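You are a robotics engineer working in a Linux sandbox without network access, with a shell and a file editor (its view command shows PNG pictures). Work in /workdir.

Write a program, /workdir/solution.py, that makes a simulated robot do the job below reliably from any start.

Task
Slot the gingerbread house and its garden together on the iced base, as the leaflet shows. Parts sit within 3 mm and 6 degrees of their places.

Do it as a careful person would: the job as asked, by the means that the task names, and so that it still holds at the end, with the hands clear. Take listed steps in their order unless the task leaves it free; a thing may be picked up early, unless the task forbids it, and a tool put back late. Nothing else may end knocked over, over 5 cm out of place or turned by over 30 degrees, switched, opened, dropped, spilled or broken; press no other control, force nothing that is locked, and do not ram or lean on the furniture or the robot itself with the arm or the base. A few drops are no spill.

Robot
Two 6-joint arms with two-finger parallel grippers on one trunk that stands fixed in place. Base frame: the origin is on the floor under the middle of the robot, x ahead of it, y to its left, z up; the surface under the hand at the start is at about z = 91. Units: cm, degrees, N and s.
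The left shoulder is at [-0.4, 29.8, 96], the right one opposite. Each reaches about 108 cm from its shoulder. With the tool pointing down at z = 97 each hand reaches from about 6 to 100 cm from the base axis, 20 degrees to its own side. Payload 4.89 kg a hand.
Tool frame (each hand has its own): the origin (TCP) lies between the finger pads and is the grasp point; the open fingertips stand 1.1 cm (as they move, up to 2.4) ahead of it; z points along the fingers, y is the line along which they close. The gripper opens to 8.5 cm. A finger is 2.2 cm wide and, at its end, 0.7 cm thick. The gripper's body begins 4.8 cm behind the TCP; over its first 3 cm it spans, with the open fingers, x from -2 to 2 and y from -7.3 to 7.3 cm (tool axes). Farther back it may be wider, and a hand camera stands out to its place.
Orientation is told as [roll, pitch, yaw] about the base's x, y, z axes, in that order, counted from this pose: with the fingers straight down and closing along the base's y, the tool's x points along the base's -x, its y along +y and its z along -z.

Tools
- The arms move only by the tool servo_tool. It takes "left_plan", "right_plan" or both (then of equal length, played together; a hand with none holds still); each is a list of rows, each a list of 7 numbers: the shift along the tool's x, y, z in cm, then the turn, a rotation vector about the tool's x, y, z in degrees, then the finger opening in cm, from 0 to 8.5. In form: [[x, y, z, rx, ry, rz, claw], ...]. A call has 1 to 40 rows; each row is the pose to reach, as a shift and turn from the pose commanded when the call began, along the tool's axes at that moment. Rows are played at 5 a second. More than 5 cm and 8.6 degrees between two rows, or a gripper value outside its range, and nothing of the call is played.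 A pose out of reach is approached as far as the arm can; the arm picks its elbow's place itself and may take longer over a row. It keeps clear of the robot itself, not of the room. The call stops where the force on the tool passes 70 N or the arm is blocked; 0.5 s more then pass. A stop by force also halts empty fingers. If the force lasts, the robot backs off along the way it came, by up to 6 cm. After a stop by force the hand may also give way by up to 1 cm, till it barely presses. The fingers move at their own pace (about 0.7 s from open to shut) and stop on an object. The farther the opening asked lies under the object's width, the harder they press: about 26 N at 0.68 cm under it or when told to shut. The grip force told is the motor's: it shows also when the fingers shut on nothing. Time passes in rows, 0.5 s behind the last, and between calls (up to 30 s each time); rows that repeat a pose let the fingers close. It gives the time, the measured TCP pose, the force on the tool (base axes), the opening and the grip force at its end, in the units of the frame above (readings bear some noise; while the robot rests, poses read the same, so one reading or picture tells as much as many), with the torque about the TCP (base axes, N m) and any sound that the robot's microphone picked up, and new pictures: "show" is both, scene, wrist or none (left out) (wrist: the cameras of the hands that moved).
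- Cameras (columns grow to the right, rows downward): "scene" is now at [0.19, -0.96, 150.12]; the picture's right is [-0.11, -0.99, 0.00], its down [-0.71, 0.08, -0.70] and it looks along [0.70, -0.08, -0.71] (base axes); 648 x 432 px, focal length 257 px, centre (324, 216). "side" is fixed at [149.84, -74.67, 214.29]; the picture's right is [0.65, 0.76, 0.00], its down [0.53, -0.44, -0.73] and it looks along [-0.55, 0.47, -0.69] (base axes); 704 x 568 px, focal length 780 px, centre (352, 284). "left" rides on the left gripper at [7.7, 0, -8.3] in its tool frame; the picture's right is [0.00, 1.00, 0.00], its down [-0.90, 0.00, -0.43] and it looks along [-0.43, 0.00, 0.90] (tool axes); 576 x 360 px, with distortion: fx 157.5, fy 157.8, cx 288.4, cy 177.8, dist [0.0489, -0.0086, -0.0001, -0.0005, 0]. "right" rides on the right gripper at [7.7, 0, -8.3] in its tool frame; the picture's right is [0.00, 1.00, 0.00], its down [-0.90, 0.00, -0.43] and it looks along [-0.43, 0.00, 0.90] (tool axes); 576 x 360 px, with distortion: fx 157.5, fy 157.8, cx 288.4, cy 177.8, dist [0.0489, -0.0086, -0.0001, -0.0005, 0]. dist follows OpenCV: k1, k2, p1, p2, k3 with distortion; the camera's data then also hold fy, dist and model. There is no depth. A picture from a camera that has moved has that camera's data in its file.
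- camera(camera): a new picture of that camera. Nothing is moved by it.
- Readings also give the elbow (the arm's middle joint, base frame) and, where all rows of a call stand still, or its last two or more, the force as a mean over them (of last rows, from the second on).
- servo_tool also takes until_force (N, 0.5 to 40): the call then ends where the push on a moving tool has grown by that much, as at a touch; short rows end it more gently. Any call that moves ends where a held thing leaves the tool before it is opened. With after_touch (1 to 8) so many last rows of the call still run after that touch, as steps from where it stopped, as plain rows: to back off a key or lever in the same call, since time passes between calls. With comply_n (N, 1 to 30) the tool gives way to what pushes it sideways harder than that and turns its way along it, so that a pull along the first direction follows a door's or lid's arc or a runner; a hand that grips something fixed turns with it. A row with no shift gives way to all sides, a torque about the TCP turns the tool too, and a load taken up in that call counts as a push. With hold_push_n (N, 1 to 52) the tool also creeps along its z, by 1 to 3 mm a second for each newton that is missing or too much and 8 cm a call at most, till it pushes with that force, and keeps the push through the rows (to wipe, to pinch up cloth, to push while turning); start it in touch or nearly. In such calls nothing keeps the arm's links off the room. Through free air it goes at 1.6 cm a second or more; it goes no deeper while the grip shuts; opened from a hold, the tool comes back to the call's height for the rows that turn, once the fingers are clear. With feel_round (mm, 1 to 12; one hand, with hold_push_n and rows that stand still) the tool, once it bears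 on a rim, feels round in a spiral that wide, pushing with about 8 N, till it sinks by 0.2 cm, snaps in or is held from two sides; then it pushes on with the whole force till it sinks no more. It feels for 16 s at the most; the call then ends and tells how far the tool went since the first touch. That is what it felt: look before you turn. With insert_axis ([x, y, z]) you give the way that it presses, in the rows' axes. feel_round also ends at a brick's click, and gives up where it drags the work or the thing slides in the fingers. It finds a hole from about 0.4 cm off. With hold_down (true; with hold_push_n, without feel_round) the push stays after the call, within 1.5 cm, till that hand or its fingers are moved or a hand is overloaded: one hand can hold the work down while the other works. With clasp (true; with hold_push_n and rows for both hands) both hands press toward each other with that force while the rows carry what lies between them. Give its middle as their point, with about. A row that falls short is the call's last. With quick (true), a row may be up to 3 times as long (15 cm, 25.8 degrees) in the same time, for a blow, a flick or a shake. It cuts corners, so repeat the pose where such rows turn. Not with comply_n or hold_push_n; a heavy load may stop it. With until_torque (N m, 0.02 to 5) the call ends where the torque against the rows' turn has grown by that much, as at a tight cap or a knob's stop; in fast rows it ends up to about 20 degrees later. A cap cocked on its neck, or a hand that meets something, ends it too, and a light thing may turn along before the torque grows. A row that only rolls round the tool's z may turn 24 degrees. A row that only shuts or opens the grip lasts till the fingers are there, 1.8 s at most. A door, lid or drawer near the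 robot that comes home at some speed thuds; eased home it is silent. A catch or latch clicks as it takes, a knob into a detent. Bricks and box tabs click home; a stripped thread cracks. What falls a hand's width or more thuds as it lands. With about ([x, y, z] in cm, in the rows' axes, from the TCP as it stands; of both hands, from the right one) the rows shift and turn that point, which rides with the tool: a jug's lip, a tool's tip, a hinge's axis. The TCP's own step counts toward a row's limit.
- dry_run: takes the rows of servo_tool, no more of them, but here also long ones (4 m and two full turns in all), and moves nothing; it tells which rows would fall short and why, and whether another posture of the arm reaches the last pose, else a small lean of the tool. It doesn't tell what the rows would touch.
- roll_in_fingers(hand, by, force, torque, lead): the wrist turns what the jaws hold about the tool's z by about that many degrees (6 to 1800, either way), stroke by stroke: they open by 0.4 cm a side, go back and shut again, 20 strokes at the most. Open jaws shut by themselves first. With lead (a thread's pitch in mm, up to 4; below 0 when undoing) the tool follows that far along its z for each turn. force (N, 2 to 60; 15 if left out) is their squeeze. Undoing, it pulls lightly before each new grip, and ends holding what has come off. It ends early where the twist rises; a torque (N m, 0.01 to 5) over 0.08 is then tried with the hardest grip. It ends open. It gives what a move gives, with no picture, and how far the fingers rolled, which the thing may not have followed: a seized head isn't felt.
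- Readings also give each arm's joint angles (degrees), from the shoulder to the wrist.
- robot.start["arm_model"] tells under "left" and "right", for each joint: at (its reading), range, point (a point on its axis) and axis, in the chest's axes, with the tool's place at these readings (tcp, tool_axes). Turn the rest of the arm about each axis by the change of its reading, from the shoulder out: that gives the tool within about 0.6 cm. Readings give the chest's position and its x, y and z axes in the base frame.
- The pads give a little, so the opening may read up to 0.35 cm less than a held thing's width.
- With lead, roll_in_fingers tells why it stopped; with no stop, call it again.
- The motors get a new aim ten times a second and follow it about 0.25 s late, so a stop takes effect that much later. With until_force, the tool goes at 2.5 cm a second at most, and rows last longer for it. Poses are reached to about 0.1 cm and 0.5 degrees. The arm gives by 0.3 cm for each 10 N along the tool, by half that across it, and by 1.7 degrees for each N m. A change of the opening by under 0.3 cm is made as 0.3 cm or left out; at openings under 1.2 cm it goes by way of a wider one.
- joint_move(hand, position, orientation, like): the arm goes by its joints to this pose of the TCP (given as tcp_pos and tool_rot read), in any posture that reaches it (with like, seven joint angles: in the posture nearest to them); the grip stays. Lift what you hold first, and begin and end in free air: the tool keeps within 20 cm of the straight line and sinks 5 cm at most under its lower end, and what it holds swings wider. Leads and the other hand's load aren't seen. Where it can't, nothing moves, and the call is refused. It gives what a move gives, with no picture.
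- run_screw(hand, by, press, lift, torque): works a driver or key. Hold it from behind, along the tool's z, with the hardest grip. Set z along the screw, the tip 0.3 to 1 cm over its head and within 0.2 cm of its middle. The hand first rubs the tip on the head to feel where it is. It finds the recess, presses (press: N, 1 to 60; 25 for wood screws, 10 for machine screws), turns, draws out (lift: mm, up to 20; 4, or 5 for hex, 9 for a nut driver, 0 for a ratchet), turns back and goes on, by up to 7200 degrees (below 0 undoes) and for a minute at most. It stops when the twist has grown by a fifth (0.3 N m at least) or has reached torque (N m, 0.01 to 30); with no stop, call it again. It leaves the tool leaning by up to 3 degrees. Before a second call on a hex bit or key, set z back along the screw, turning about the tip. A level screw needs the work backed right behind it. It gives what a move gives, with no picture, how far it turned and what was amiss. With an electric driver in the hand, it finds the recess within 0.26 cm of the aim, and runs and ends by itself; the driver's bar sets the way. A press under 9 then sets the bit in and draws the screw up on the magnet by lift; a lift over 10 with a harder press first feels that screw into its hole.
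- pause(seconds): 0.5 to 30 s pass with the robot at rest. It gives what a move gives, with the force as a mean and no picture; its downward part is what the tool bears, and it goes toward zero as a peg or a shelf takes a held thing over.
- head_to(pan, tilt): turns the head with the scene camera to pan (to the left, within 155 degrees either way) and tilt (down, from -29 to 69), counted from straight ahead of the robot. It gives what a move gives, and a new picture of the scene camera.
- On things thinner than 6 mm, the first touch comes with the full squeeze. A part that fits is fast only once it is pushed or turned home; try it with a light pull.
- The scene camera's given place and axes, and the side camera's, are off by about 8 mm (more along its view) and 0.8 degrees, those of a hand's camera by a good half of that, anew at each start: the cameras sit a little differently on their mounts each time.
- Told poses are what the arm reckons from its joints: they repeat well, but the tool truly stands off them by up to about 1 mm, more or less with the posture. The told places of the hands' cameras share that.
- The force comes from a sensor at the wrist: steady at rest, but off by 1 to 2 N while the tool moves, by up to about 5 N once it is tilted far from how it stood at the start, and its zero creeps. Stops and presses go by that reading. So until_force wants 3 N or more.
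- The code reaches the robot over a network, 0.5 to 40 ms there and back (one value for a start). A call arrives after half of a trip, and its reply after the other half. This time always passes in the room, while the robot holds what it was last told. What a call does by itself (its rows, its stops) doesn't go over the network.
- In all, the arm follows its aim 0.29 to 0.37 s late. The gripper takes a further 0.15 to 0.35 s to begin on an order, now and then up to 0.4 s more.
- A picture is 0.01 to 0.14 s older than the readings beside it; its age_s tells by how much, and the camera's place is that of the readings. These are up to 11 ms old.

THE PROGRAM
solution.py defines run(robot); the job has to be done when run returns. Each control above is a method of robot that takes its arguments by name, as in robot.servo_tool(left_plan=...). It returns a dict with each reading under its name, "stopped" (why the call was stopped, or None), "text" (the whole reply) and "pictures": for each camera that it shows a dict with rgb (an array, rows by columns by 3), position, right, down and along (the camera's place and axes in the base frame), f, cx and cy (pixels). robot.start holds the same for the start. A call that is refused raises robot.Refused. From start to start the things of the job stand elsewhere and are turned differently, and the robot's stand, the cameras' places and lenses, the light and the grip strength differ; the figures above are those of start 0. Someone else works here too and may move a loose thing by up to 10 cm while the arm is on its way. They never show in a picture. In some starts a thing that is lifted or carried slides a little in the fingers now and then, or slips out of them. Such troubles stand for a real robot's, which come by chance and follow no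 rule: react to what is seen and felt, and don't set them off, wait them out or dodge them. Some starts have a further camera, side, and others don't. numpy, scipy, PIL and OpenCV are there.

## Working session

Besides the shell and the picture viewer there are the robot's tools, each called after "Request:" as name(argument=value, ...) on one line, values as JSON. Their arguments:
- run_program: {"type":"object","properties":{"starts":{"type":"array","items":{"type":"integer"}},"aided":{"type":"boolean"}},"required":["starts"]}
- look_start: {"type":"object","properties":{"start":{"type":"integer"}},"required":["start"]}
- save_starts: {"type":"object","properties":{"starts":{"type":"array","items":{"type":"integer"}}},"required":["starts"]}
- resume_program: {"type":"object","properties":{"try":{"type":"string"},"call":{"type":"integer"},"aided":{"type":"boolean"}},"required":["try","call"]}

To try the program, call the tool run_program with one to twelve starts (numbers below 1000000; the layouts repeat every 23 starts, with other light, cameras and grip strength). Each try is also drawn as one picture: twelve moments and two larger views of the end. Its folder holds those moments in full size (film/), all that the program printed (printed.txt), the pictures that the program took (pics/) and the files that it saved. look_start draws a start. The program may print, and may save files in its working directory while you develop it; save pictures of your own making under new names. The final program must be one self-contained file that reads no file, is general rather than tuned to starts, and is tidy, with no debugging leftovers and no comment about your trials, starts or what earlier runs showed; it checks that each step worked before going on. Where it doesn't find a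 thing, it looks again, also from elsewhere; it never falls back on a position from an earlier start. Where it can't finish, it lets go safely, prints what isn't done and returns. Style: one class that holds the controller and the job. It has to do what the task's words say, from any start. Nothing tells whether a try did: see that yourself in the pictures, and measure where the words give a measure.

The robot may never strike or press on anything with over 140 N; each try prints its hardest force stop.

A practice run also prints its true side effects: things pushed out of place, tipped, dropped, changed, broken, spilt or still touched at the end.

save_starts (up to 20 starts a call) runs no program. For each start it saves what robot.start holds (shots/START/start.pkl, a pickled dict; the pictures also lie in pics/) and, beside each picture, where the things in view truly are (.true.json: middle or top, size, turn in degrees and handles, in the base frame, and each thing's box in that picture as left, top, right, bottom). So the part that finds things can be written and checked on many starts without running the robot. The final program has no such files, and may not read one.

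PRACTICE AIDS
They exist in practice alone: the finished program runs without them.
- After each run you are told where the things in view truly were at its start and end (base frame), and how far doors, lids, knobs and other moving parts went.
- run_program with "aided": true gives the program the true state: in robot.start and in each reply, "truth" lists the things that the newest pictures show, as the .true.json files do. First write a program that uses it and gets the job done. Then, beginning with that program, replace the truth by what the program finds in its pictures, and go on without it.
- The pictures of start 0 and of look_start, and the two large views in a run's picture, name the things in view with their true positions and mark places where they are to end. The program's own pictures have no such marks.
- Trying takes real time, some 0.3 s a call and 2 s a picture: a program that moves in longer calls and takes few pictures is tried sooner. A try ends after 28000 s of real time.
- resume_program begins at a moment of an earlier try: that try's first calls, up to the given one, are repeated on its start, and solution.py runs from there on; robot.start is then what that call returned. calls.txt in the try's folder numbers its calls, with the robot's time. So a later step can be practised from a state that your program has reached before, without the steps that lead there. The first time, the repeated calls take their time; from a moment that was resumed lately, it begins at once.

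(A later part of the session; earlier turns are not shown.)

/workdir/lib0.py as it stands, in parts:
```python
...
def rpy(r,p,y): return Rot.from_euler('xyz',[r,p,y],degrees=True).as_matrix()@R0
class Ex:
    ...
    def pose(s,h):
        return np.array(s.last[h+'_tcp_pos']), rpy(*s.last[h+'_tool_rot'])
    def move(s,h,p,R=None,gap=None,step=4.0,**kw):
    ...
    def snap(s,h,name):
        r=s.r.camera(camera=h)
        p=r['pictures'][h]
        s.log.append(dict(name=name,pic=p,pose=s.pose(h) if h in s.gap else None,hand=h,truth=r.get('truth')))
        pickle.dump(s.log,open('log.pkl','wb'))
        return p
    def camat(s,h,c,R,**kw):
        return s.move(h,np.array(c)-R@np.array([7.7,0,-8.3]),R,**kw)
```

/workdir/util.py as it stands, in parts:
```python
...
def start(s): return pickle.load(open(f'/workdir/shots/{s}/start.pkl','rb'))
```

View /workdir/pics/l0.png

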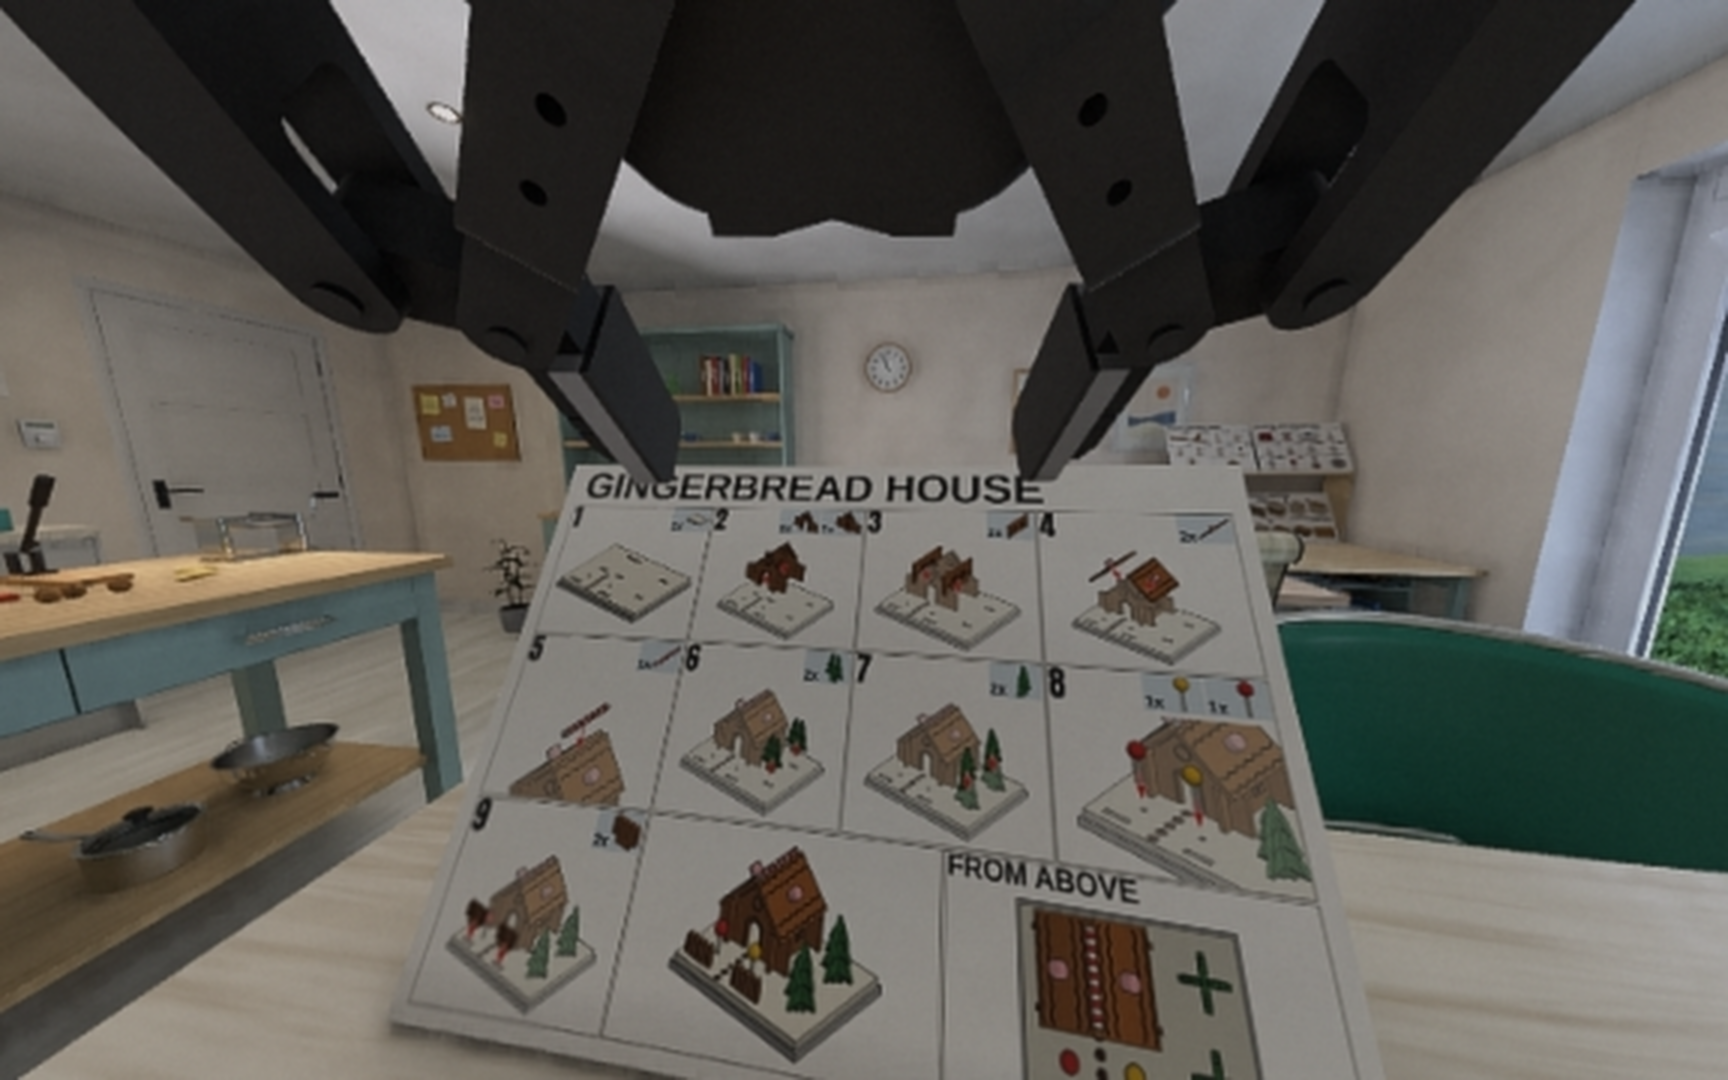

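View /workdir/pics/l3.png

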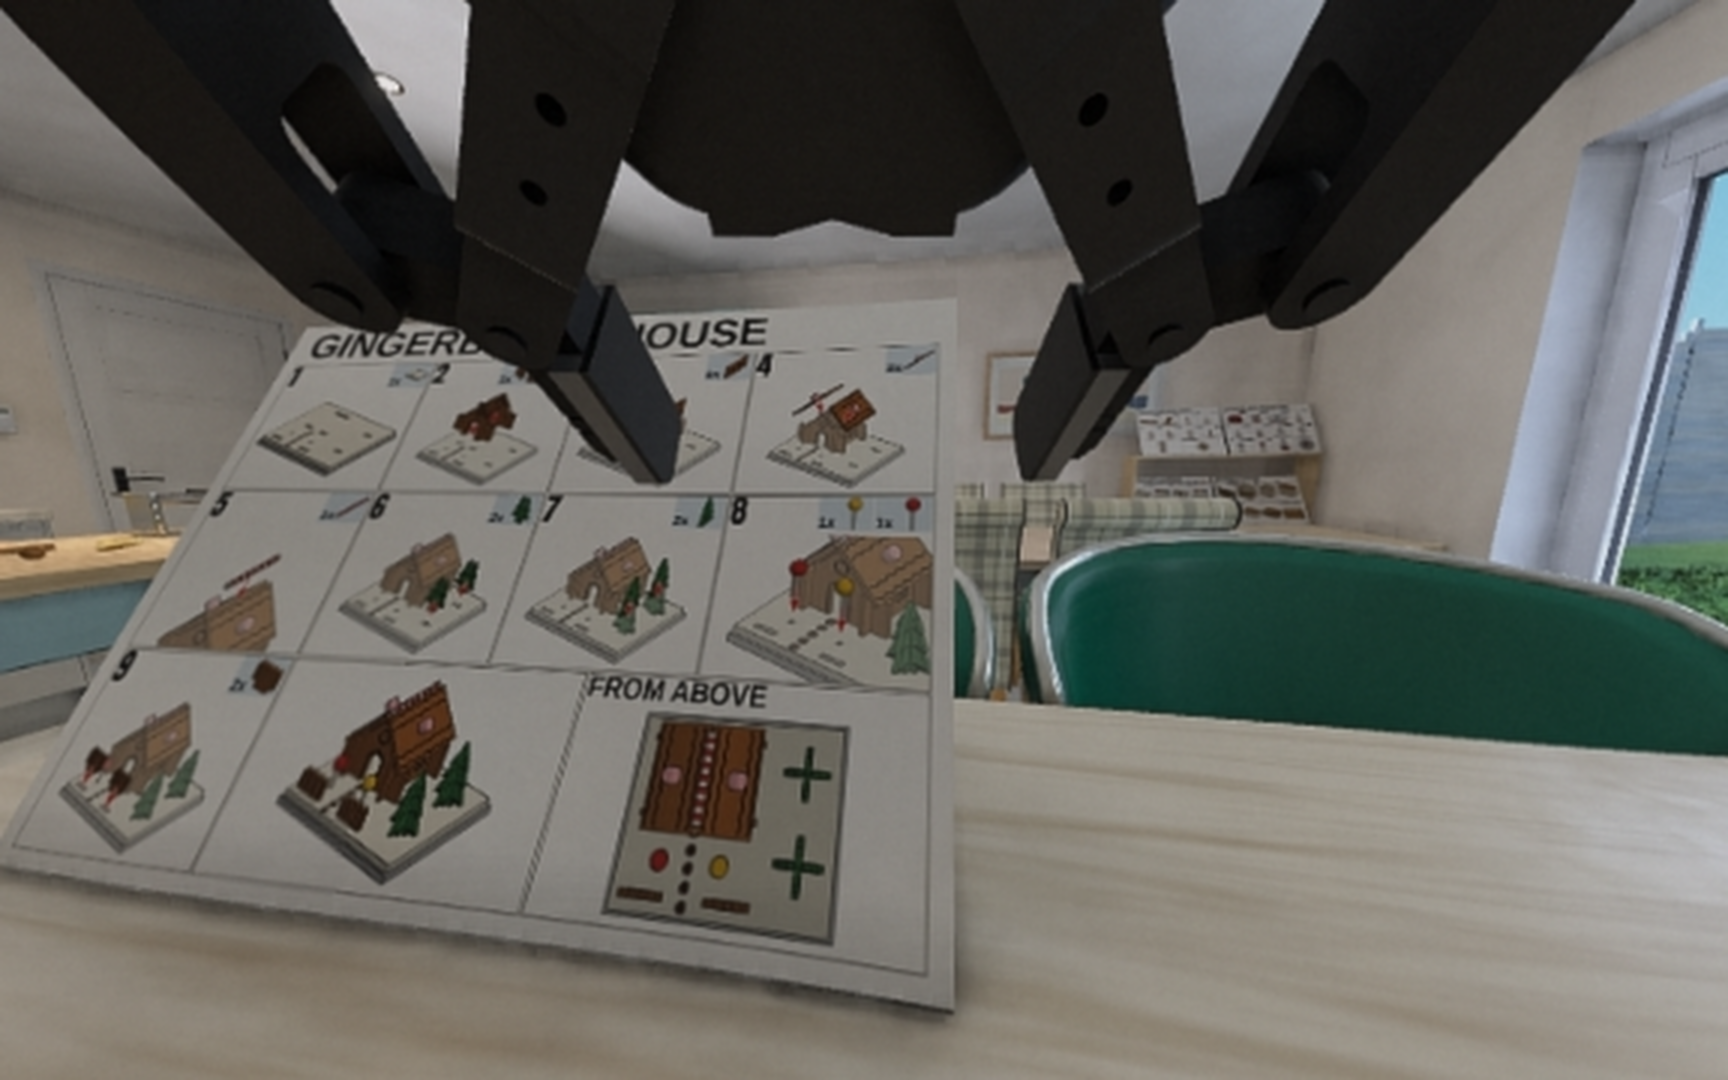

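```bash
cd /workdir; python3 -c "
import pickle,cv2,numpy as np
L=pickle.load(open('runs/004_start12/log.pkl','rb'))
a=L[1]['pic']['rgb'][::-1,::-1,::-1]; b=L[2]['pic']['rgb'][::-1,::-1,::-1]
cv2.imwrite('pics/a.png',cv2.resize(a[150:330,110:400],None,fx=6,fy=6,interpolation=cv2.INTER_LANCZOS4))
cv2.imwrite('pics/b.png',cv2.resize(b[150:330,200:490],None,fx=6,fy=6,interpolation=cv2.INTER_LANCZOS4))
"
```

```text
(no output)
```

View /workdir/pics/a.png

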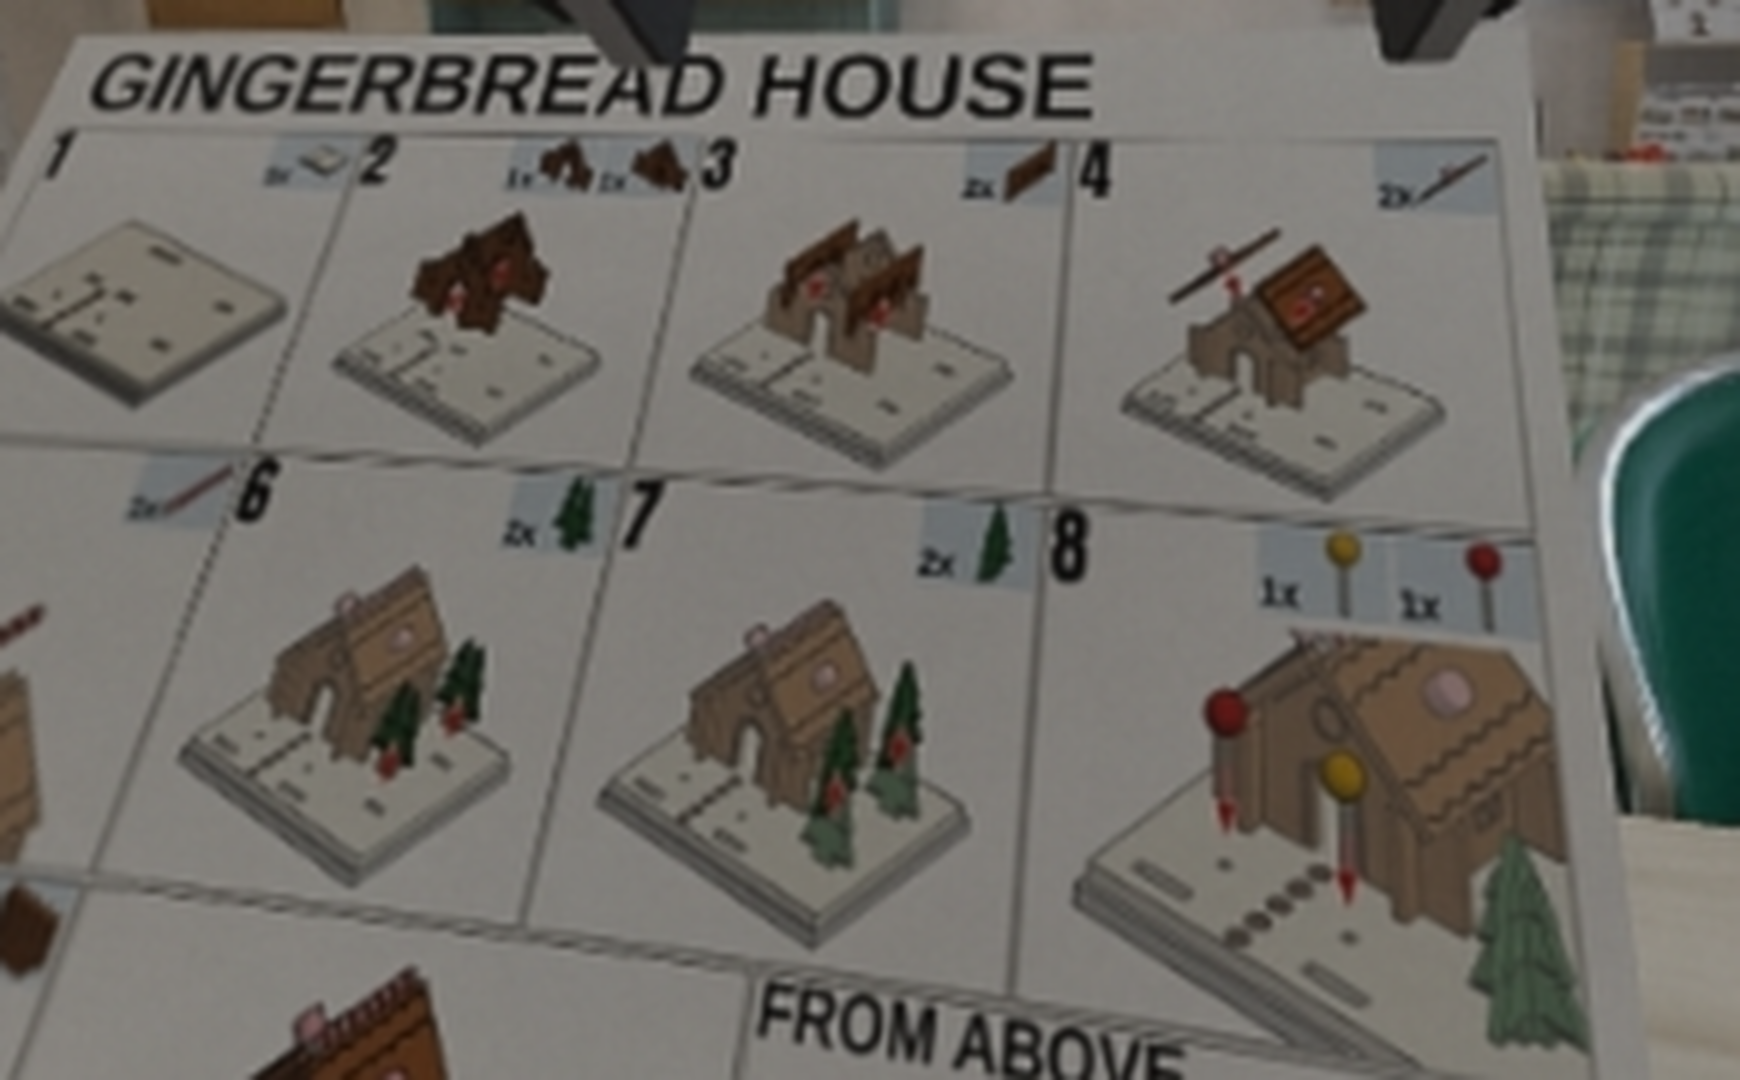

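View /workdir/pics/b.png

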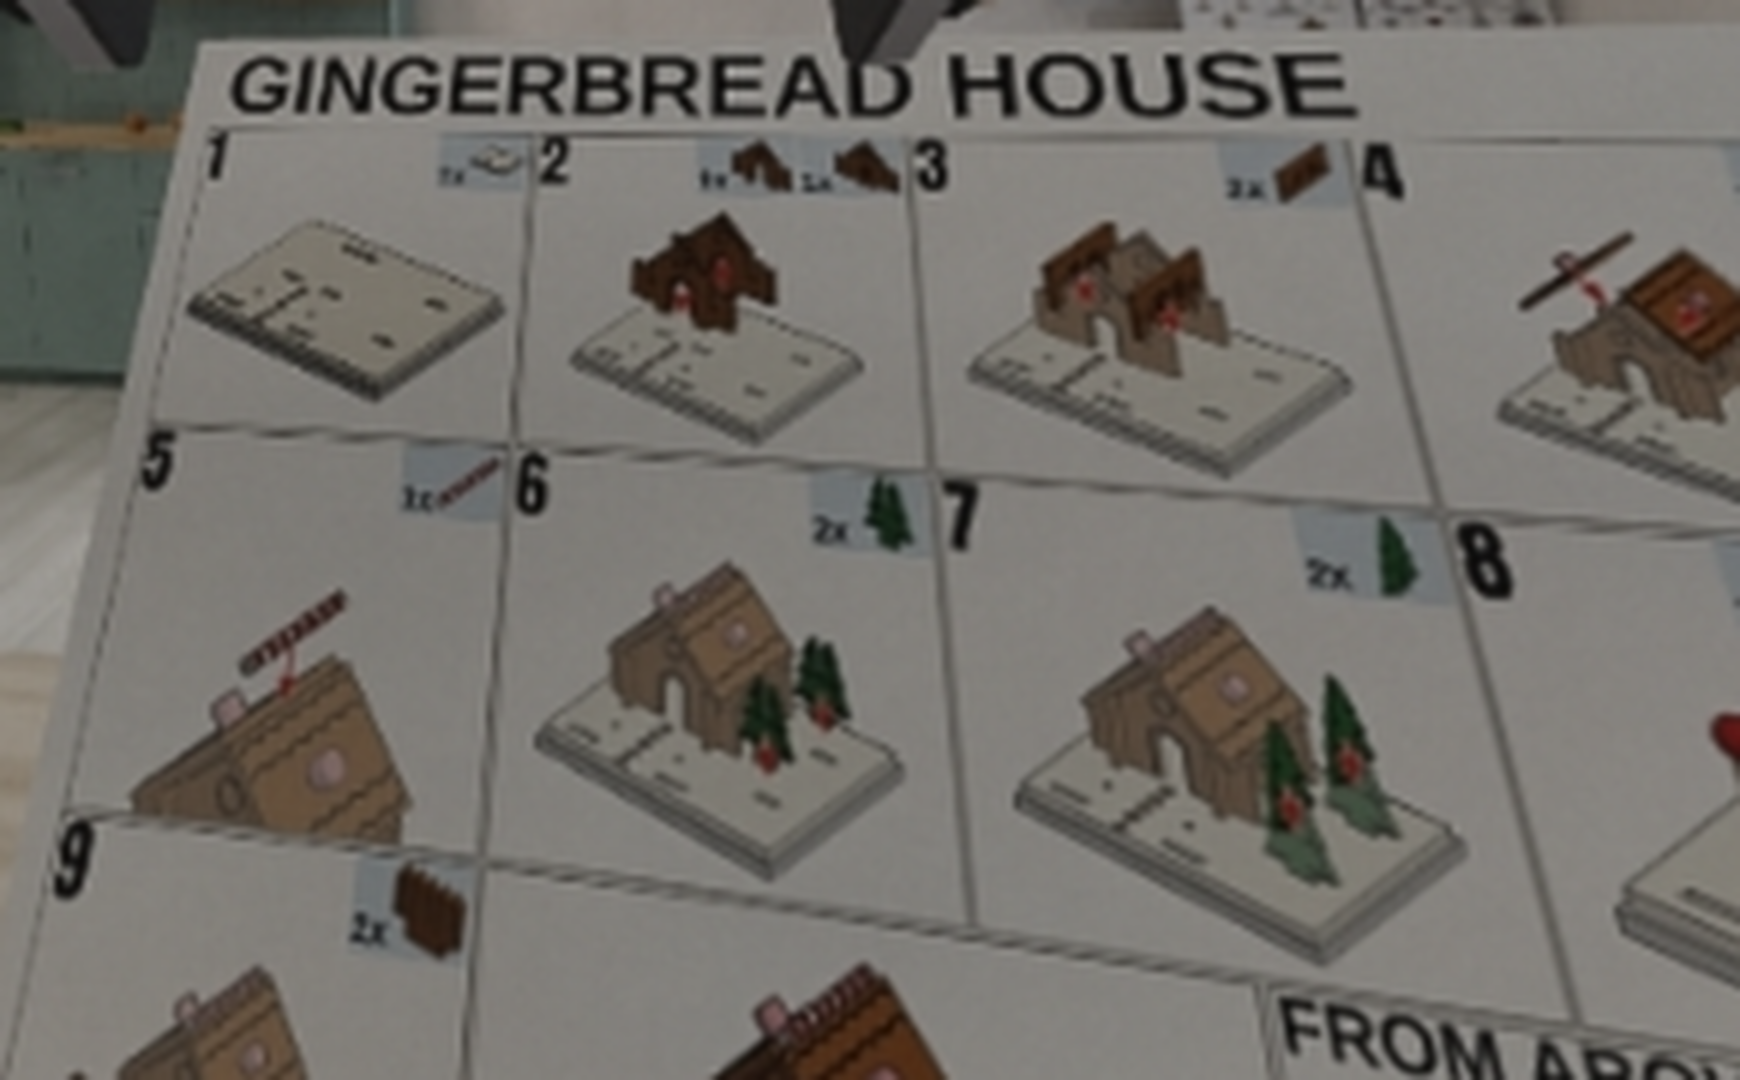

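```bash
cd /workdir; cat lib0.py > solution.py; cat >> solution.py <<'E'
def run(robot):
    e=Ex(robot)
    T=robot.start['truth']
    print(T if isinstance(T,list) else T.keys())
    def find(n): return sorted([t for t in T if t['name']==n],key=lambda t:t['centre'][0])
    e.move('right',[40,-35,128],rpy(0,0,0))
    e.move('left',[55,13,112],rpy(0,0,9),gap=8.5)
    e.snap('left','base0')
    e.camat('left',[56,17,106],rpy(0,15,9)); e.snap('left','base1')
    e.camat('left',[52,17,110],rpy(0,25,9)); e.snap('left','base2')
    e.camat('left',[59,13,110],rpy(0,25,9)); e.snap('left','base3')
    e.move('left',[52,40,115],rpy(0,0,9)); e.snap('left','rack0')
    robot.head_to(pan=0,tilt=0)
    def show(h,t,name,depth,sgn):
        c=np.array(t['centre']); top=t['foot_top_z'][1]
        R=rpy(0,0,t['yaw'])
        if sgn<0: R=rpy(0,0,t['yaw']+180)
        e.move(h,[c[0],c[1],118],R,gap=2.6)
        e.move(h,[c[0],c[1],top-depth],R,step=2)
        e.snap(h,name+'_pre')
        e.move(h,[c[0],c[1],top-depth],R,gap=0)
        robot.pause(seconds=0.5)
        print(e.last[h+'_finger_gap'],e.last[h+'_grip_force'])
        e.snap(h,name+'_grip')
        e.move(h,[c[0],c[1],top-depth+4],R,step=1)
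        e.move(h,[c[0],c[1],122],R)
        e.snap(h,name+'_held')
        e.move(h,[40,0,150],rpy(0,0,-90*sgn))
        zz=150+(top-c[2])-depth
        e.move(h,[20,0,zz],rpy(0,0,-90*sgn))
        e.snap('scene',name+'_a'); e.log[-1]['pose']=e.pose(h)
        e.move(h,[22,0,zz],rpy(0,0,0))
        e.snap('scene',name+'_s'); e.log[-1]['pose']=e.pose(h)
        e.move(h,[24,0,zz],rpy(0,0,90*sgn))
        e.snap('scene',name+'_b'); e.log[-1]['pose']=e.pose(h)
        e.move(h,[24,0,zz],rpy(0,0,0))
        e.move(h,[40,0,150],rpy(0,0,-90*sgn))
        e.move(h,[c[0],c[1],122],R)
        e.move(h,[c[0],c[1],top-depth+3],R)
        e.move(h,[c[0],c[1],top-depth+3],R)
        e.move(h,[c[0],c[1],top-depth],R,step=1,until_force=8)
        e.move(h,e.pose(h)[0],R,gap=2.6)
        e.move(h,[c[0],c[1],118],R)
    show('left',find('gingerbread wall')[0],'wall',0.5,1)
    show('left',find('door gable')[0],'door',1.2,1)
    show('left',find('window gable')[0],'window',1.2,1)
    e.move('left',[40,40,128],rpy(0,0,0))
    e.move('right',[66,-13,112],rpy(0,0,9)); e.snap('right','rack1')
    show('right',find('gingerbread fence')[0],'fence',0.2,-1)
    show('right',find('lower tree half')[0],'lower',1.0,-1)
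    show('right',find('pointed tree half')[0],'pointed',1.5,-1)
    e.snap('scene','end')
E
```

```text
(no output)
```

Request:
run_program(starts=[12], aided=true)

```text
start 12: the program ran to its end; ended at 194 s after 160 calls; force stops 0; side effects: ginger tree foot0 broken; picture: runs/005_start12/film.png
truly, at the start (base frame, cm): iced base middle [59.2, 13.2, 93.4], turned -81.0 degrees; window gable middle [69.5, 42.5, 99.1], turned -81.0 degrees; door gable middle [65.0, 41.9, 99.1], turned -81.0 degrees; gingerbread wall middle [60.6, 41.2, 95.5], turned -81.0 degrees; gingerbread roof middle [40.8, 35.6, 93.5], turned 87.0 degrees; gingerbread wall middle [56.1, 40.5, 95.5], turned -81.0 degrees; gingerbread roof middle [48.3, -11.4, 93.5], turned 112.0 degrees; candy stick middle [60.9, -14.4, 93.6], turned 9.0 degrees; lower tree half middle [73.4, -7.4, 96.9], turned -81.0 degrees; lower tree half middle [74.9, -17.3, 96.9], turned -81.0 degrees; pointed tree half middle [77.6, -6.8, 97.4], turned -81.0 degrees; pointed tree half middle [79.1, -16.7, 97.4], turned -81.0 degrees; gingerbread fence middle [69.3, -8.1, 94.8], turned -81.0 degrees; gingerbread fence middle [70.8, -18.0, 94.8], turned -81.0 degrees; red lollipop middle [64.0, -22.6, 93.0], turned 5.0 degrees; yellow lollipop middle [76.1, 3.7, 93.0], turned -94.0 degrees
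truly, at the end (base frame, cm): iced base middle [59.2, 13.2, 93.4], turned -81.0 degrees; window gable middle [69.5, 42.5, 99.1], turned -81.0 degrees; door gable middle [65.0, 41.9, 99.1], turned -81.0 degrees; gingerbread wall middle [60.6, 41.2, 95.5], turned -82.0 degrees; gingerbread roof middle [40.8, 35.7, 93.5], turned 87.0 degrees; gingerbread wall middle [56.1, 40.5, 95.5], turned -81.0 degrees; gingerbread roof middle [48.3, -11.4, 93.5], turned 112.0 degrees; candy stick middle [60.9, -14.4, 93.6], turned 9.0 degrees; lower tree half middle [73.8, -7.5, 96.2], turned -81.0 degrees; lower tree half middle [74.9, -17.3, 96.9], turned -81.0 degrees; pointed tree half middle [77.6, -6.8, 97.4], turned -81.0 degrees; pointed tree half middle [79.0, -16.7, 97.4], turned -81.0 degrees; gingerbread fence middle [69.4, -8.2, 94.8], turned -81.0 degrees; gingerbread fence middle [70.7, -18.0, 94.8], turned -81.0 degrees; red lollipop middle [64.0, -22.6, 93.0], turned 5.0 degrees; yellow lollipop middle [76.1, 3.7, 93.0], turned -94.0 degrees
, 0.3, 0.0] [17.0, 37.0, 0.0, 61.1, 98.3, 90.0, -82.0]
right -> [ 73.4  -7.4 118. ] err [ 0.07 -0.02 -0.01] [ 0.1 -0.2 -0.1] None [-0.3, 0.0, -0.3] [16.9, 41.1, 0.0, 27.7, 69.1, 90.0, -82.0]
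right -> [ 77.6  -6.8 118. ] err [-1.18 -0.2  -0.11] [ 0.1 -0.3 -0.1] None [0.0, 0.3, -0.7] [16.6, 52.8, 0.0, 5.9, 59.0, 90.0, -82.3]
right -> [ 77.6  -6.8 100.8] err [-0.11 -0.02  0.04] [-0.   0.2  0.4] None [0.3, 0.4, -0.6] [16.5, 43.9, 0.0, 48.4, 92.1, 89.9, -82.9]
right -> [ 77.6  -6.8 100.8] err [ 0.07 -0.03 -0.02] [-0.   0.2 -0.1] None [-0.2, 0.1, -0.3] [16.5, 44.2, 0.0, 48.0, 92.0, 89.9, -82.5]
0.73 27.8
right -> [ 77.6  -6.8 104.8] err [-0.02 -0.01 -0.01] [ 0.1  0.  -0.1] None [-0.3, 0.2, -1.0] [16.5, 44.0, 0.0, 42.5, 86.4, 89.9, -82.4]
right -> [ 77.6  -6.8 122. ] err [-0.16  0.02 -5.36] [-0.2 -0.5 -0.1] None [-0.1, 0.7, -1.1] [16.7, 56.2, 0.0, 1.1, 57.8, 90.4, -82.3]
right -> [ 40   0 150] err [ 17.19  -3.37 -15.54] [ 0.2 -0.5  4.4] None [0.0, 0.2, -0.8] [25.0, 38.4, 0.0, 3.3, 42.2, 90.0, -69.4]
right -> [ 20.    0.  153.4] err [ 21.93  -1.98 -11.38] [ 0.3 -0.4  2.6] None [-0.4, 0.6, -0.4] [33.6, 30.2, 0.0, 1.4, 32.0, 89.9, -59.0]
right -> [ 22.    0.  153.4] err [ 18.26  -1.93 -10.6 ] [-0.3 -0.8 84.8] None [0.3, 0.3, -0.5] [34.8, 28.9, 0.0, 1.9, 31.6, 90.1, -50.0]
right -> [ 24.    0.  153.4] err [ 15.02  -1.85 -10.02] [ -1.1  -1.6 162.7] None [-0.4, 0.4, -0.5] [35.5, 26.6, 0.0, 5.0, 33.0, 89.8, -37.2]
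right -> [ 24.    0.  153.4] err [14.17 -1.87 -9.65] [ 0.2 -1.4 69. ] None [0.1, 0.5, -0.3] [36.1, 27.3, 0.0, 2.7, 31.3, 89.9, -32.9]
right -> [ 40   0 150] err [-1.82 -1.87 -6.25] [  1.1  -0.8 -20.5] None [0.2, 1.0, -0.7] [36.1, 27.3, 0.0, 2.7, 31.3, 89.9, -33.4]
right -> [ 77.6  -6.8 122. ] err [-9.92  1.17  5.4 ] [ 0.5 -0.8 -7.3] None [-0.2, 0.7, -0.4] [19.7, 45.5, 0.0, 3.6, 50.0, 89.9, -72.0]
right -> [ 77.6  -6.8 103.8] err [-0.1  -0.02 -0.14] [-0.1 -0.1 -0.2] None [0.2, 0.3, -0.5] [16.5, 43.7, 0.0, 44.7, 88.4, 90.1, -82.2]
right -> [ 77.6  -6.8 103.8] err [-0.02 -0.01  0.04] [-0.1  0.4  0.3] None [0.0, 0.5, -0.4] [16.5, 44.2, 0.0, 43.3, 87.2, 90.0, -82.8]
right -> [ 77.6  -6.8 100.8] err [0.03 0.   0.01] [-0.1 -0.  -0.1] None [-0.3, 0.3, -0.1] [16.5, 44.0, 0.0, 48.3, 92.2, 90.1, -82.4]
right -> [ 77.63  -6.8  100.81] err [-0.01  0.    0.  ] [-0.1 -0.  -0.2] None [-0.4, 0.4, -0.3] [16.5, 44.0, 0.0, 48.3, 92.2, 90.1, -82.3]
right -> [ 77.6  -6.8 118. ] err [-0.14 -0.1  -1.24] [ 0.5 -0.5  0.4] None [0.0, 0.4, -0.3] [16.4, 54.4, 0.0, 4.8, 59.8, 89.6, -83.0]
```

```bash
cd /workdir; cut -c1-150 runs/005_start12/printed.txt | awk 'NR>1' | sed -n '1,32p;72,120p'
```

```text
right -> [ 40 -35 128] err [-0.03 -0.02  0.04] [0.1 0.  0. ] None [-0.1, 0.3, 0.0] [-11.2, -19.0, 0.0, 84.8, 65.9, 89.9, -11.2]
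left -> [ 55  13 112] err [-0.02 -0.01  0.01] [ 0.1  0.  -0. ] None [-0.2, 0.3, -0.2] [17.0, 8.4, 0.0, 84.3, 92.6, 90.1, 26.0]
left -> [61.22 17.83 95.99] err [ 0.04  0.03 -0.07] [-0.1  0.1 -0.1] None [0.5, 0.4, -0.5] [8.8, 24.5, 0.0, 84.8, 94.8, 85.3, 17.1]
left -> [55.43 17.54 99.22] err [-0.04 -0.05  0.05] [ 0.  -0.1 -0. ] None [0.4, 0.1, -1.1] [8.9, 21.2, 0.0, 84.1, 81.5, 82.5, 16.3]
left -> [62.43 13.54 99.22] err [-0.01 -0.01 -0.03] [ 0.  -0.  -0.1] None [0.4, 0.5, -0.7] [11.3, 32.3, 0.0, 67.7, 76.4, 81.6, 18.4]
left -> [ 52  40 115] err [-0.05  0.03  0.03] [-0.1  0.1  0.1] None [0.0, -0.1, 0.1] [-14.5, -7.0, 0.0, 95.4, 88.4, 89.9, -5.4]
left -> [ 56.1  40.5 118. ] err [-0.02  0.    0.03] [ 0.  -0.2  0. ] None [-0.1, -0.2, -0.2] [-13.8, -1.1, 0.0, 85.7, 84.8, 89.9, -94.8]
left -> [56.1 40.5 98. ] err [-0.01 -0.01  0.  ] [-0.1 -0.   0.1] None [-0.1, -0.2, 0.2] [-13.8, 3.5, 0.0, 110.9, 114.4, 89.9, -94.8]
left -> [56.1 40.5 98. ] err [-0.01 -0.02  0.01] [0. 0. 0.] None [0.2, -0.3, 0.4] [-13.8, 3.5, 0.0, 110.9, 114.4, 90.0, -94.8]
0.67 27.4
left -> [ 56.1  40.5 102. ] err [-0.04 -0.01 -0.05] [-0.1 -0.   0. ] None [0.1, -0.1, -0.8] [-13.8, 1.4, 0.0, 106.9, 108.3, 89.9, -94.8]
left -> [ 56.1  40.5 122. ] err [ 0.03 -0.01 -0.02] [ 0.4  0.1 -0. ] None [0.2, -0.1, -0.9] [-13.6, -0.1, 0.0, 78.7, 78.7, 90.4, -94.5]
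left -> [ 40   0 150] err [ 3.44  8.64 -5.98] [-0.3 -0.1  1.9] None [0.2, 0.2, -0.5] [26.1, 27.1, 0.0, 1.7, 29.0, 89.8, -62.0]
left -> [ 20.    0.  152.5] err [19.94  7.48 -7.47] [-0.3 -0.4  1.4] None [0.1, -0.2, -0.7] [29.4, 25.0, 0.0, 3.0, 28.4, 90.0, -59.1]
left -> [ 22.    0.  152.5] err [16.43  6.9  -7.06] [  0.1  -0.8 -81.1] None [0.0, 0.2, -0.6] [31.0, 25.0, 0.0, 1.8, 27.5, 90.0, -50.1]
left -> [ 24.    0.  152.5] err [13.34  6.56 -6.68] [   0.8   -1.1 -159.3] None [0.2, 0.1, -0.4] [32.0, 24.5, 0.0, 1.8, 27.2, 89.8, -37.3]
left -> [ 24.    0.  152.5] err [12.62  6.17 -6.56] [ -0.1  -1.2 -65.5] None [0.1, -0.2, -0.7] [32.9, 24.6, 0.0, 1.2, 26.8, 89.9, -32.6]
left -> [ 40   0 150] err [-3.39  6.18 -4.05] [-0.9 -0.7 24. ] None [0.3, -0.1, -0.8] [32.9, 24.6, 0.0, 1.2, 26.8, 89.9, -33.1]
left -> [ 56.1  40.5 122. ] err [0.02 0.01 0.05] [ 0.1 -0.1  0.2] None [-0.2, 0.0, -0.8] [-13.7, -0.2, 0.0, 78.8, 78.7, 90.1, -94.5]
left -> [ 56.1  40.5 101. ] err [-0.09  0.   -0.02] [ 0.1 -0.1  0.2] None [0.1, 0.0, -0.2] [-13.8, 1.8, 0.0, 108.1, 110.0, 90.1, -94.6]
left -> [ 56.1  40.5 101. ] err [ 0.04 -0.03 -0.02] [-0.4 -0.1 -0.3] None [0.0, 0.3, -0.3] [-14.0, 1.9, 0.0, 107.9, 109.8, 89.6, -95.3]
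left -> [56.1 40.5 98. ] err [-0.01 -0.04  0.05] [ 0.1 -0.1  0.2] None [0.2, 0.2, 0.0] [-13.7, 3.5, 0.0, 110.9, 114.4, 90.1, -94.5]
left -> [56.09 40.46 98.05] err [0.   0.   0.01] [ 0.1 -0.1 -0.3] None [0.4, -0.1, 0.1] [-13.7, 3.4, 0.0, 110.9, 114.4, 90.1, -95.0]
left -> [ 56.1  40.5 118. ] err [0.13 0.05 0.03] [0.2 0.  0.2] None [0.1, -0.4, -0.3] [-13.7, -0.8, 0.0, 85.3, 84.6, 90.2, -94.5]
left -> [ 65.   41.9 118. ] err [-0.04  0.   -0.14] [-0.3  0.2  0.2] None [-0.2, 0.0, -0.2] [-13.1, 11.6, 0.0, 71.9, 83.2, 89.8, -94.0]
left -> [ 65.   41.9 104.4] err [0.02 0.   0.03] [ 0.2  0.3 -0.3] None [0.1, -0.1, 0.2] [-12.9, 12.8, 0.0, 90.2, 102.7, 90.2, -94.2]
left -> [ 65.   41.9 104.4] err [ 0.01 -0.01  0.06] [ 0.1 -0.3  0.2] None [0.2, -0.1, 0.6] [-13.0, 12.5, 0.0, 90.6, 103.4, 90.1, -93.8]
0.67 28.1
left -> [ 65.   41.9 108.4] err [-0.04  0.08 -0.05] [-0.3  0.2 -0.3] None [-0.2, -0.3, -0.9] [-13.2, 11.7, 0.0, 85.7, 97.1, 89.7, -94.5]
left -> [ 65.   41.9 122. ] err [-0.01 -0.1   0.07] [ 0.2 -0.1  0.2] None [0.4, 0.0, -0.9] [-12.8, 12.5, 0.0, 64.6, 77.3, 90.2, -93.7]
left -> [ 40   0 150] err [ 5.67  9.74 -6.57] [-0.2 -0.1  2. ] None [-0.1, 0.1, -0.7] [23.9, 26.9, 0.0, 3.8, 30.9, 89.9, -64.1]
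left -> [ 20.    0.  155.3] err [ 23.56   8.97 -11.17] [-0.3 -0.2  2.1] None [0.4, -0.3, -1.1] [25.8, 27.1, 0.0, 1.4, 28.7, 89.9, -62.2]
right -> [ 24.   0. 152.] err [12.69 -2.09 -7.97] [ -0.7  -0.6 163. ] None [-0.3, 0.0, -0.7] [37.0, 26.4, 0.0, 3.3, 30.3, 90.1, -36.0]
right -> [ 24.   0. 152.] err [12.04 -1.96 -7.69] [ 0.  -0.8 69.3] None [0.0, 0.1, -0.8] [37.6, 27.1, 0.0, 1.2, 29.0, 90.0, -31.7]
right -> [ 40   0 150] err [-3.88 -2.04 -5.68] [  0.5  -0.6 -20.2] None [-0.1, 0.0, -0.7] [37.5, 27.1, 0.0, 1.2, 29.0, 90.0, -32.3]
right -> [ 69.3  -8.1 122. ] err [-0.01 -0.02  0.02] [-0.1 -0.  -0.3] None [0.0, -0.1, -0.7] [17.5, 35.3, 0.0, 31.3, 66.6, 90.1, -81.3]
right -> [69.3 -8.1 99.8] err [-0.02  0.07  0.05] [ 0.3 -0.1  0.2] None [0.1, 0.1, -0.6] [17.4, 31.4, 0.0, 70.7, 102.3, 89.7, -81.8]
right -> [69.3 -8.1 99.8] err [-0.02  0.11 -0.05] [-0.2 -0.   0.2] None [0.1, 0.1, -0.5] [17.6, 31.6, 0.0, 70.5, 102.1, 90.2, -81.6]
right -> [69.3 -8.1 96.8] err [0.06 0.   0.92] [ 0.3  0.  -0.3] stopped in row 3 (right hand): the force on the tool changed by as much as was asked; 
right -> [69.36 -8.1  97.72] err [-0.02  0.    0.  ] [-0.2 -0.   0.2] None [-0.2, 0.2, -0.3] [17.5, 32.3, 0.0, 72.4, 104.7, 90.2, -81.7]
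right -> [ 69.3  -8.1 118. ] err [-0.05  0.01  0.01] [-0.2 -0.   0.2] None [0.1, 0.7, -0.7] [17.5, 32.3, 0.0, 42.5, 74.8, 90.2, -81.7]
right -> [ 73.4  -7.4 118. ] err [ 0.02 -0.04 -0.09] [ 0.3  0.  -0.3] None [-0.3, 0.3, -0.3] [16.9, 41.1, 0.0, 27.9, 69.0, 89.7, -81.8]
right -> [ 73.4  -7.4 100.2] err [ 0.05 -0.03  0.09] [-0.3  0.1  0.2] None [-0.5, 0.1, 1.1] [17.0, 37.4, 0.0, 60.3, 97.6, 90.2, -82.2]
right -> [ 73.4  -7.4 100.2] err [-0.04  0.07  0.03] [ 0.3  0.  -0.3] None [-0.3, 0.6, 1.1] [16.9, 37.2, 0.0, 60.8, 98.0, 89.7, -81.8]
0.67 27.4
right -> [ 73.4  -7.4 104.2] err [-0.01 -0.06 -0.05] [-0.2 -0.1  0.2] None [-0.2, 0.2, -0.6] [17.0, 36.6, 0.0, 55.9, 92.6, 90.2, -82.2]
right -> [ 73.4  -7.4 122. ] err [ 0.    0.01 -0.04] [ 0.  -0.1 -0.3] None [-0.6, 0.5, -0.5] [17.0, 51.6, 0.0, 1.1, 52.9, 90.0, -81.7]
right -> [ 40   0 150] err [ 20.33  -4.63 -17.3 ] [ 0.1 -0.1  5.4] None [0.2, 0.2, -0.8] [22.8, 41.2, 0.0, 1.2, 42.6, 89.9, -72.7]
right -> [ 20.    0.  153.3] err [ 19.17  -2.39 -10.05] [ 0.2 -0.3  2.7] None [-0.4, 0.4, -0.5] [35.0, 28.5, 0.0, 1.2, 30.1, 90.0, -57.7]
right -> [ 22.    0.  153.3] err [15.74 -2.35 -9.4 ] [ 0.2 -0.9 84.9] None [-0.4, 0.1, -0.8] [35.9, 27.7, 0.0, 1.2, 29.6, 89.7, -49.0]
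right -> [ 24.    0.  153.3] err [12.71 -2.24 -9.03] [ -0.9  -1.  162.9] None [-0.1, 0.1, -1.1] [36.8, 27.2, 0.0, 1.2, 29.3, 89.9, -36.1]
right -> [ 24.    0.  153.3] err [12.06 -2.17 -8.71] [ 0.1 -1.3 69.3] None [-0.5, -0.1, -1.0] [37.4, 26.8, 0.0, 1.2, 29.2, 90.0, -31.9]
right -> [ 40   0 150] err [-3.93 -2.18 -5.35] [  1.   -1.  -20.2] None [-0.3, 0.1, -0.7] [37.4, 26.7, 0.0, 1.2, 29.3, 90.0, -32.4]
right -> [ 73.4  -7.4 122. ] err [-0.05  0.03 -0.17] [ 0.3  0.1 -0.1] None [0.2, -0.1, -0.9] [16.9, 50.5, 0.0, 3.6, 54.0, 89.7, -82.0]
right -> [ 73.4  -7.4 103.2] err [0.08 0.   0.15] [-0.3  0.2 -0.1] None [0.0, 0.0, -0.5] [17.1, 37.1, 0.0, 56.3, 93.2, 90.2, -81.9]
right -> [ 73.4  -7.4 103.2] err [-0.03  0.   -0.06] [ 0.3 -0.4  0.4] None [-0.1, 0.6, -0.4] [17.0, 36.5, 0.0, 57.8, 94.6, 89.9, -82.5]
right -> [ 73.4  -7.4 100.2] err [-0.05 -0.02  0.02] [-0.4  0.3 -0.1] None [-0.4, -0.1, 0.2] [17.1, 37.5, 0.0, 60.2, 97.2, 90.3, -81.8]
right -> [ 73.35  -7.42 100.22] err [0.   0.   0.02] [ 0.1 -0.2 -0.1] None [0.0, 0.3, 0.0] [17.0, 37.0, 0.0, 61.1, 98.3, 90.0, -82.0]
right -> [ 73.4  -7.4 118. ] err [ 0.07 -0.02 -0.01] [ 0.1 -0.2 -0.1] None [-0.3, 0.0, -0.3] [16.9, 41.1, 0.0, 27.7, 69.1, 90.0, -82.0]
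right -> [ 77.6  -6.8 118. ] err [-1.18 -0.2  -0.11] [ 0.1 -0.3 -0.1] None [0.0, 0.3, -0.7] [16.6, 52.8, 0.0, 5.9, 59.0, 90.0, -82.3]
right -> [ 77.6  -6.8 100.8] err [-0.11 -0.02  0.04] [-0.   0.2  0.4] None [0.3, 0.4, -0.6] [16.5, 43.9, 0.0, 48.4, 92.1, 89.9, -82.9]
right -> [ 77.6  -6.8 100.8] err [ 0.07 -0.03 -0.02] [-0.   0.2 -0.1] None [-0.2, 0.1, -0.3] [16.5, 44.2, 0.0, 48.0, 92.0, 89.9, -82.5]
0.73 27.8
right -> [ 77.6  -6.8 104.8] err [-0.02 -0.01 -0.01] [ 0.1  0.  -0.1] None [-0.3, 0.2, -1.0] [16.5, 44.0, 0.0, 42.5, 86.4, 89.9, -82.4]
right -> [ 77.6  -6.8 122. ] err [-0.16  0.02 -5.36] [-0.2 -0.5 -0.1] None [-0.1, 0.7, -1.1] [16.7, 56.2, 0.0, 1.1, 57.8, 90.4, -82.3]
right -> [ 40   0 150] err [ 17.19  -3.37 -15.54] [ 0.2 -0.5  4.4] None [0.0, 0.2, -0.8] [25.0, 38.4, 0.0, 3.3, 42.2, 90.0, -69.4]
right -> [ 20.    0.  153.4] err [ 21.93  -1.98 -11.38] [ 0.3 -0.4  2.6] None [-0.4, 0.6, -0.4] [33.6, 30.2, 0.0, 1.4, 32.0, 89.9, -59.0]
right -> [ 22.    0.  153.4] err [ 18.26  -1.93 -10.6 ] [-0.3 -0.8 84.8] None [0.3, 0.3, -0.5] [34.8, 28.9, 0.0, 1.9, 31.6, 90.1, -50.0]
right -> [ 24.    0.  153.4] err [ 15.02  -1.85 -10.02] [ -1.1  -1.6 162.7] None [-0.4, 0.4, -0.5] [35.5, 26.6, 0.0, 5.0, 33.0, 89.8, -37.2]
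right -> [ 24.    0.  153.4] err [14.17 -1.87 -9.65] [ 0.2 -1.4 69. ] None [0.1, 0.5, -0.3] [36.1, 27.3, 0.0, 2.7, 31.3, 89.9, -32.9]
right -> [ 40   0 150] err [-1.82 -1.87 -6.25] [  1.1  -0.8 -20.5] None [0.2, 1.0, -0.7] [36.1, 27.3, 0.0, 2.7, 31.3, 89.9, -33.4]
right -> [ 77.6  -6.8 122. ] err [-9.92  1.17  5.4 ] [ 0.5 -0.8 -7.3] None [-0.2, 0.7, -0.4] [19.7, 45.5, 0.0, 3.6, 50.0, 89.9, -72.0]
right -> [ 77.6  -6.8 103.8] err [-0.1  -0.02 -0.14] [-0.1 -0.1 -0.2] None [0.2, 0.3, -0.5] [16.5, 43.7, 0.0, 44.7, 88.4, 90.1, -82.2]
right -> [ 77.6  -6.8 103.8] err [-0.02 -0.01  0.04] [-0.1  0.4  0.3] None [0.0, 0.5, -0.4] [16.5, 44.2, 0.0, 43.3, 87.2, 90.0, -82.8]
right -> [ 77.6  -6.8 100.8] err [0.03 0.   0.01] [-0.1 -0.  -0.1] None [-0.3, 0.3, -0.1] [16.5, 44.0, 0.0, 48.3, 92.2, 90.1, -82.4]
right -> [ 77.63  -6.8  100.81] err [-0.01  0.    0.  ] [-0.1 -0.  -0.2] None [-0.4, 0.4, -0.3] [16.5, 44.0, 0.0, 48.3, 92.2, 90.1, -82.3]
right -> [ 77.6  -6.8 118. ] err [-0.14 -0.1  -1.24] [ 0.5 -0.5  0.4] None [0.0, 0.4, -0.3] [16.4, 54.4, 0.0, 4.8, 59.8, 89.6, -83.0]
```

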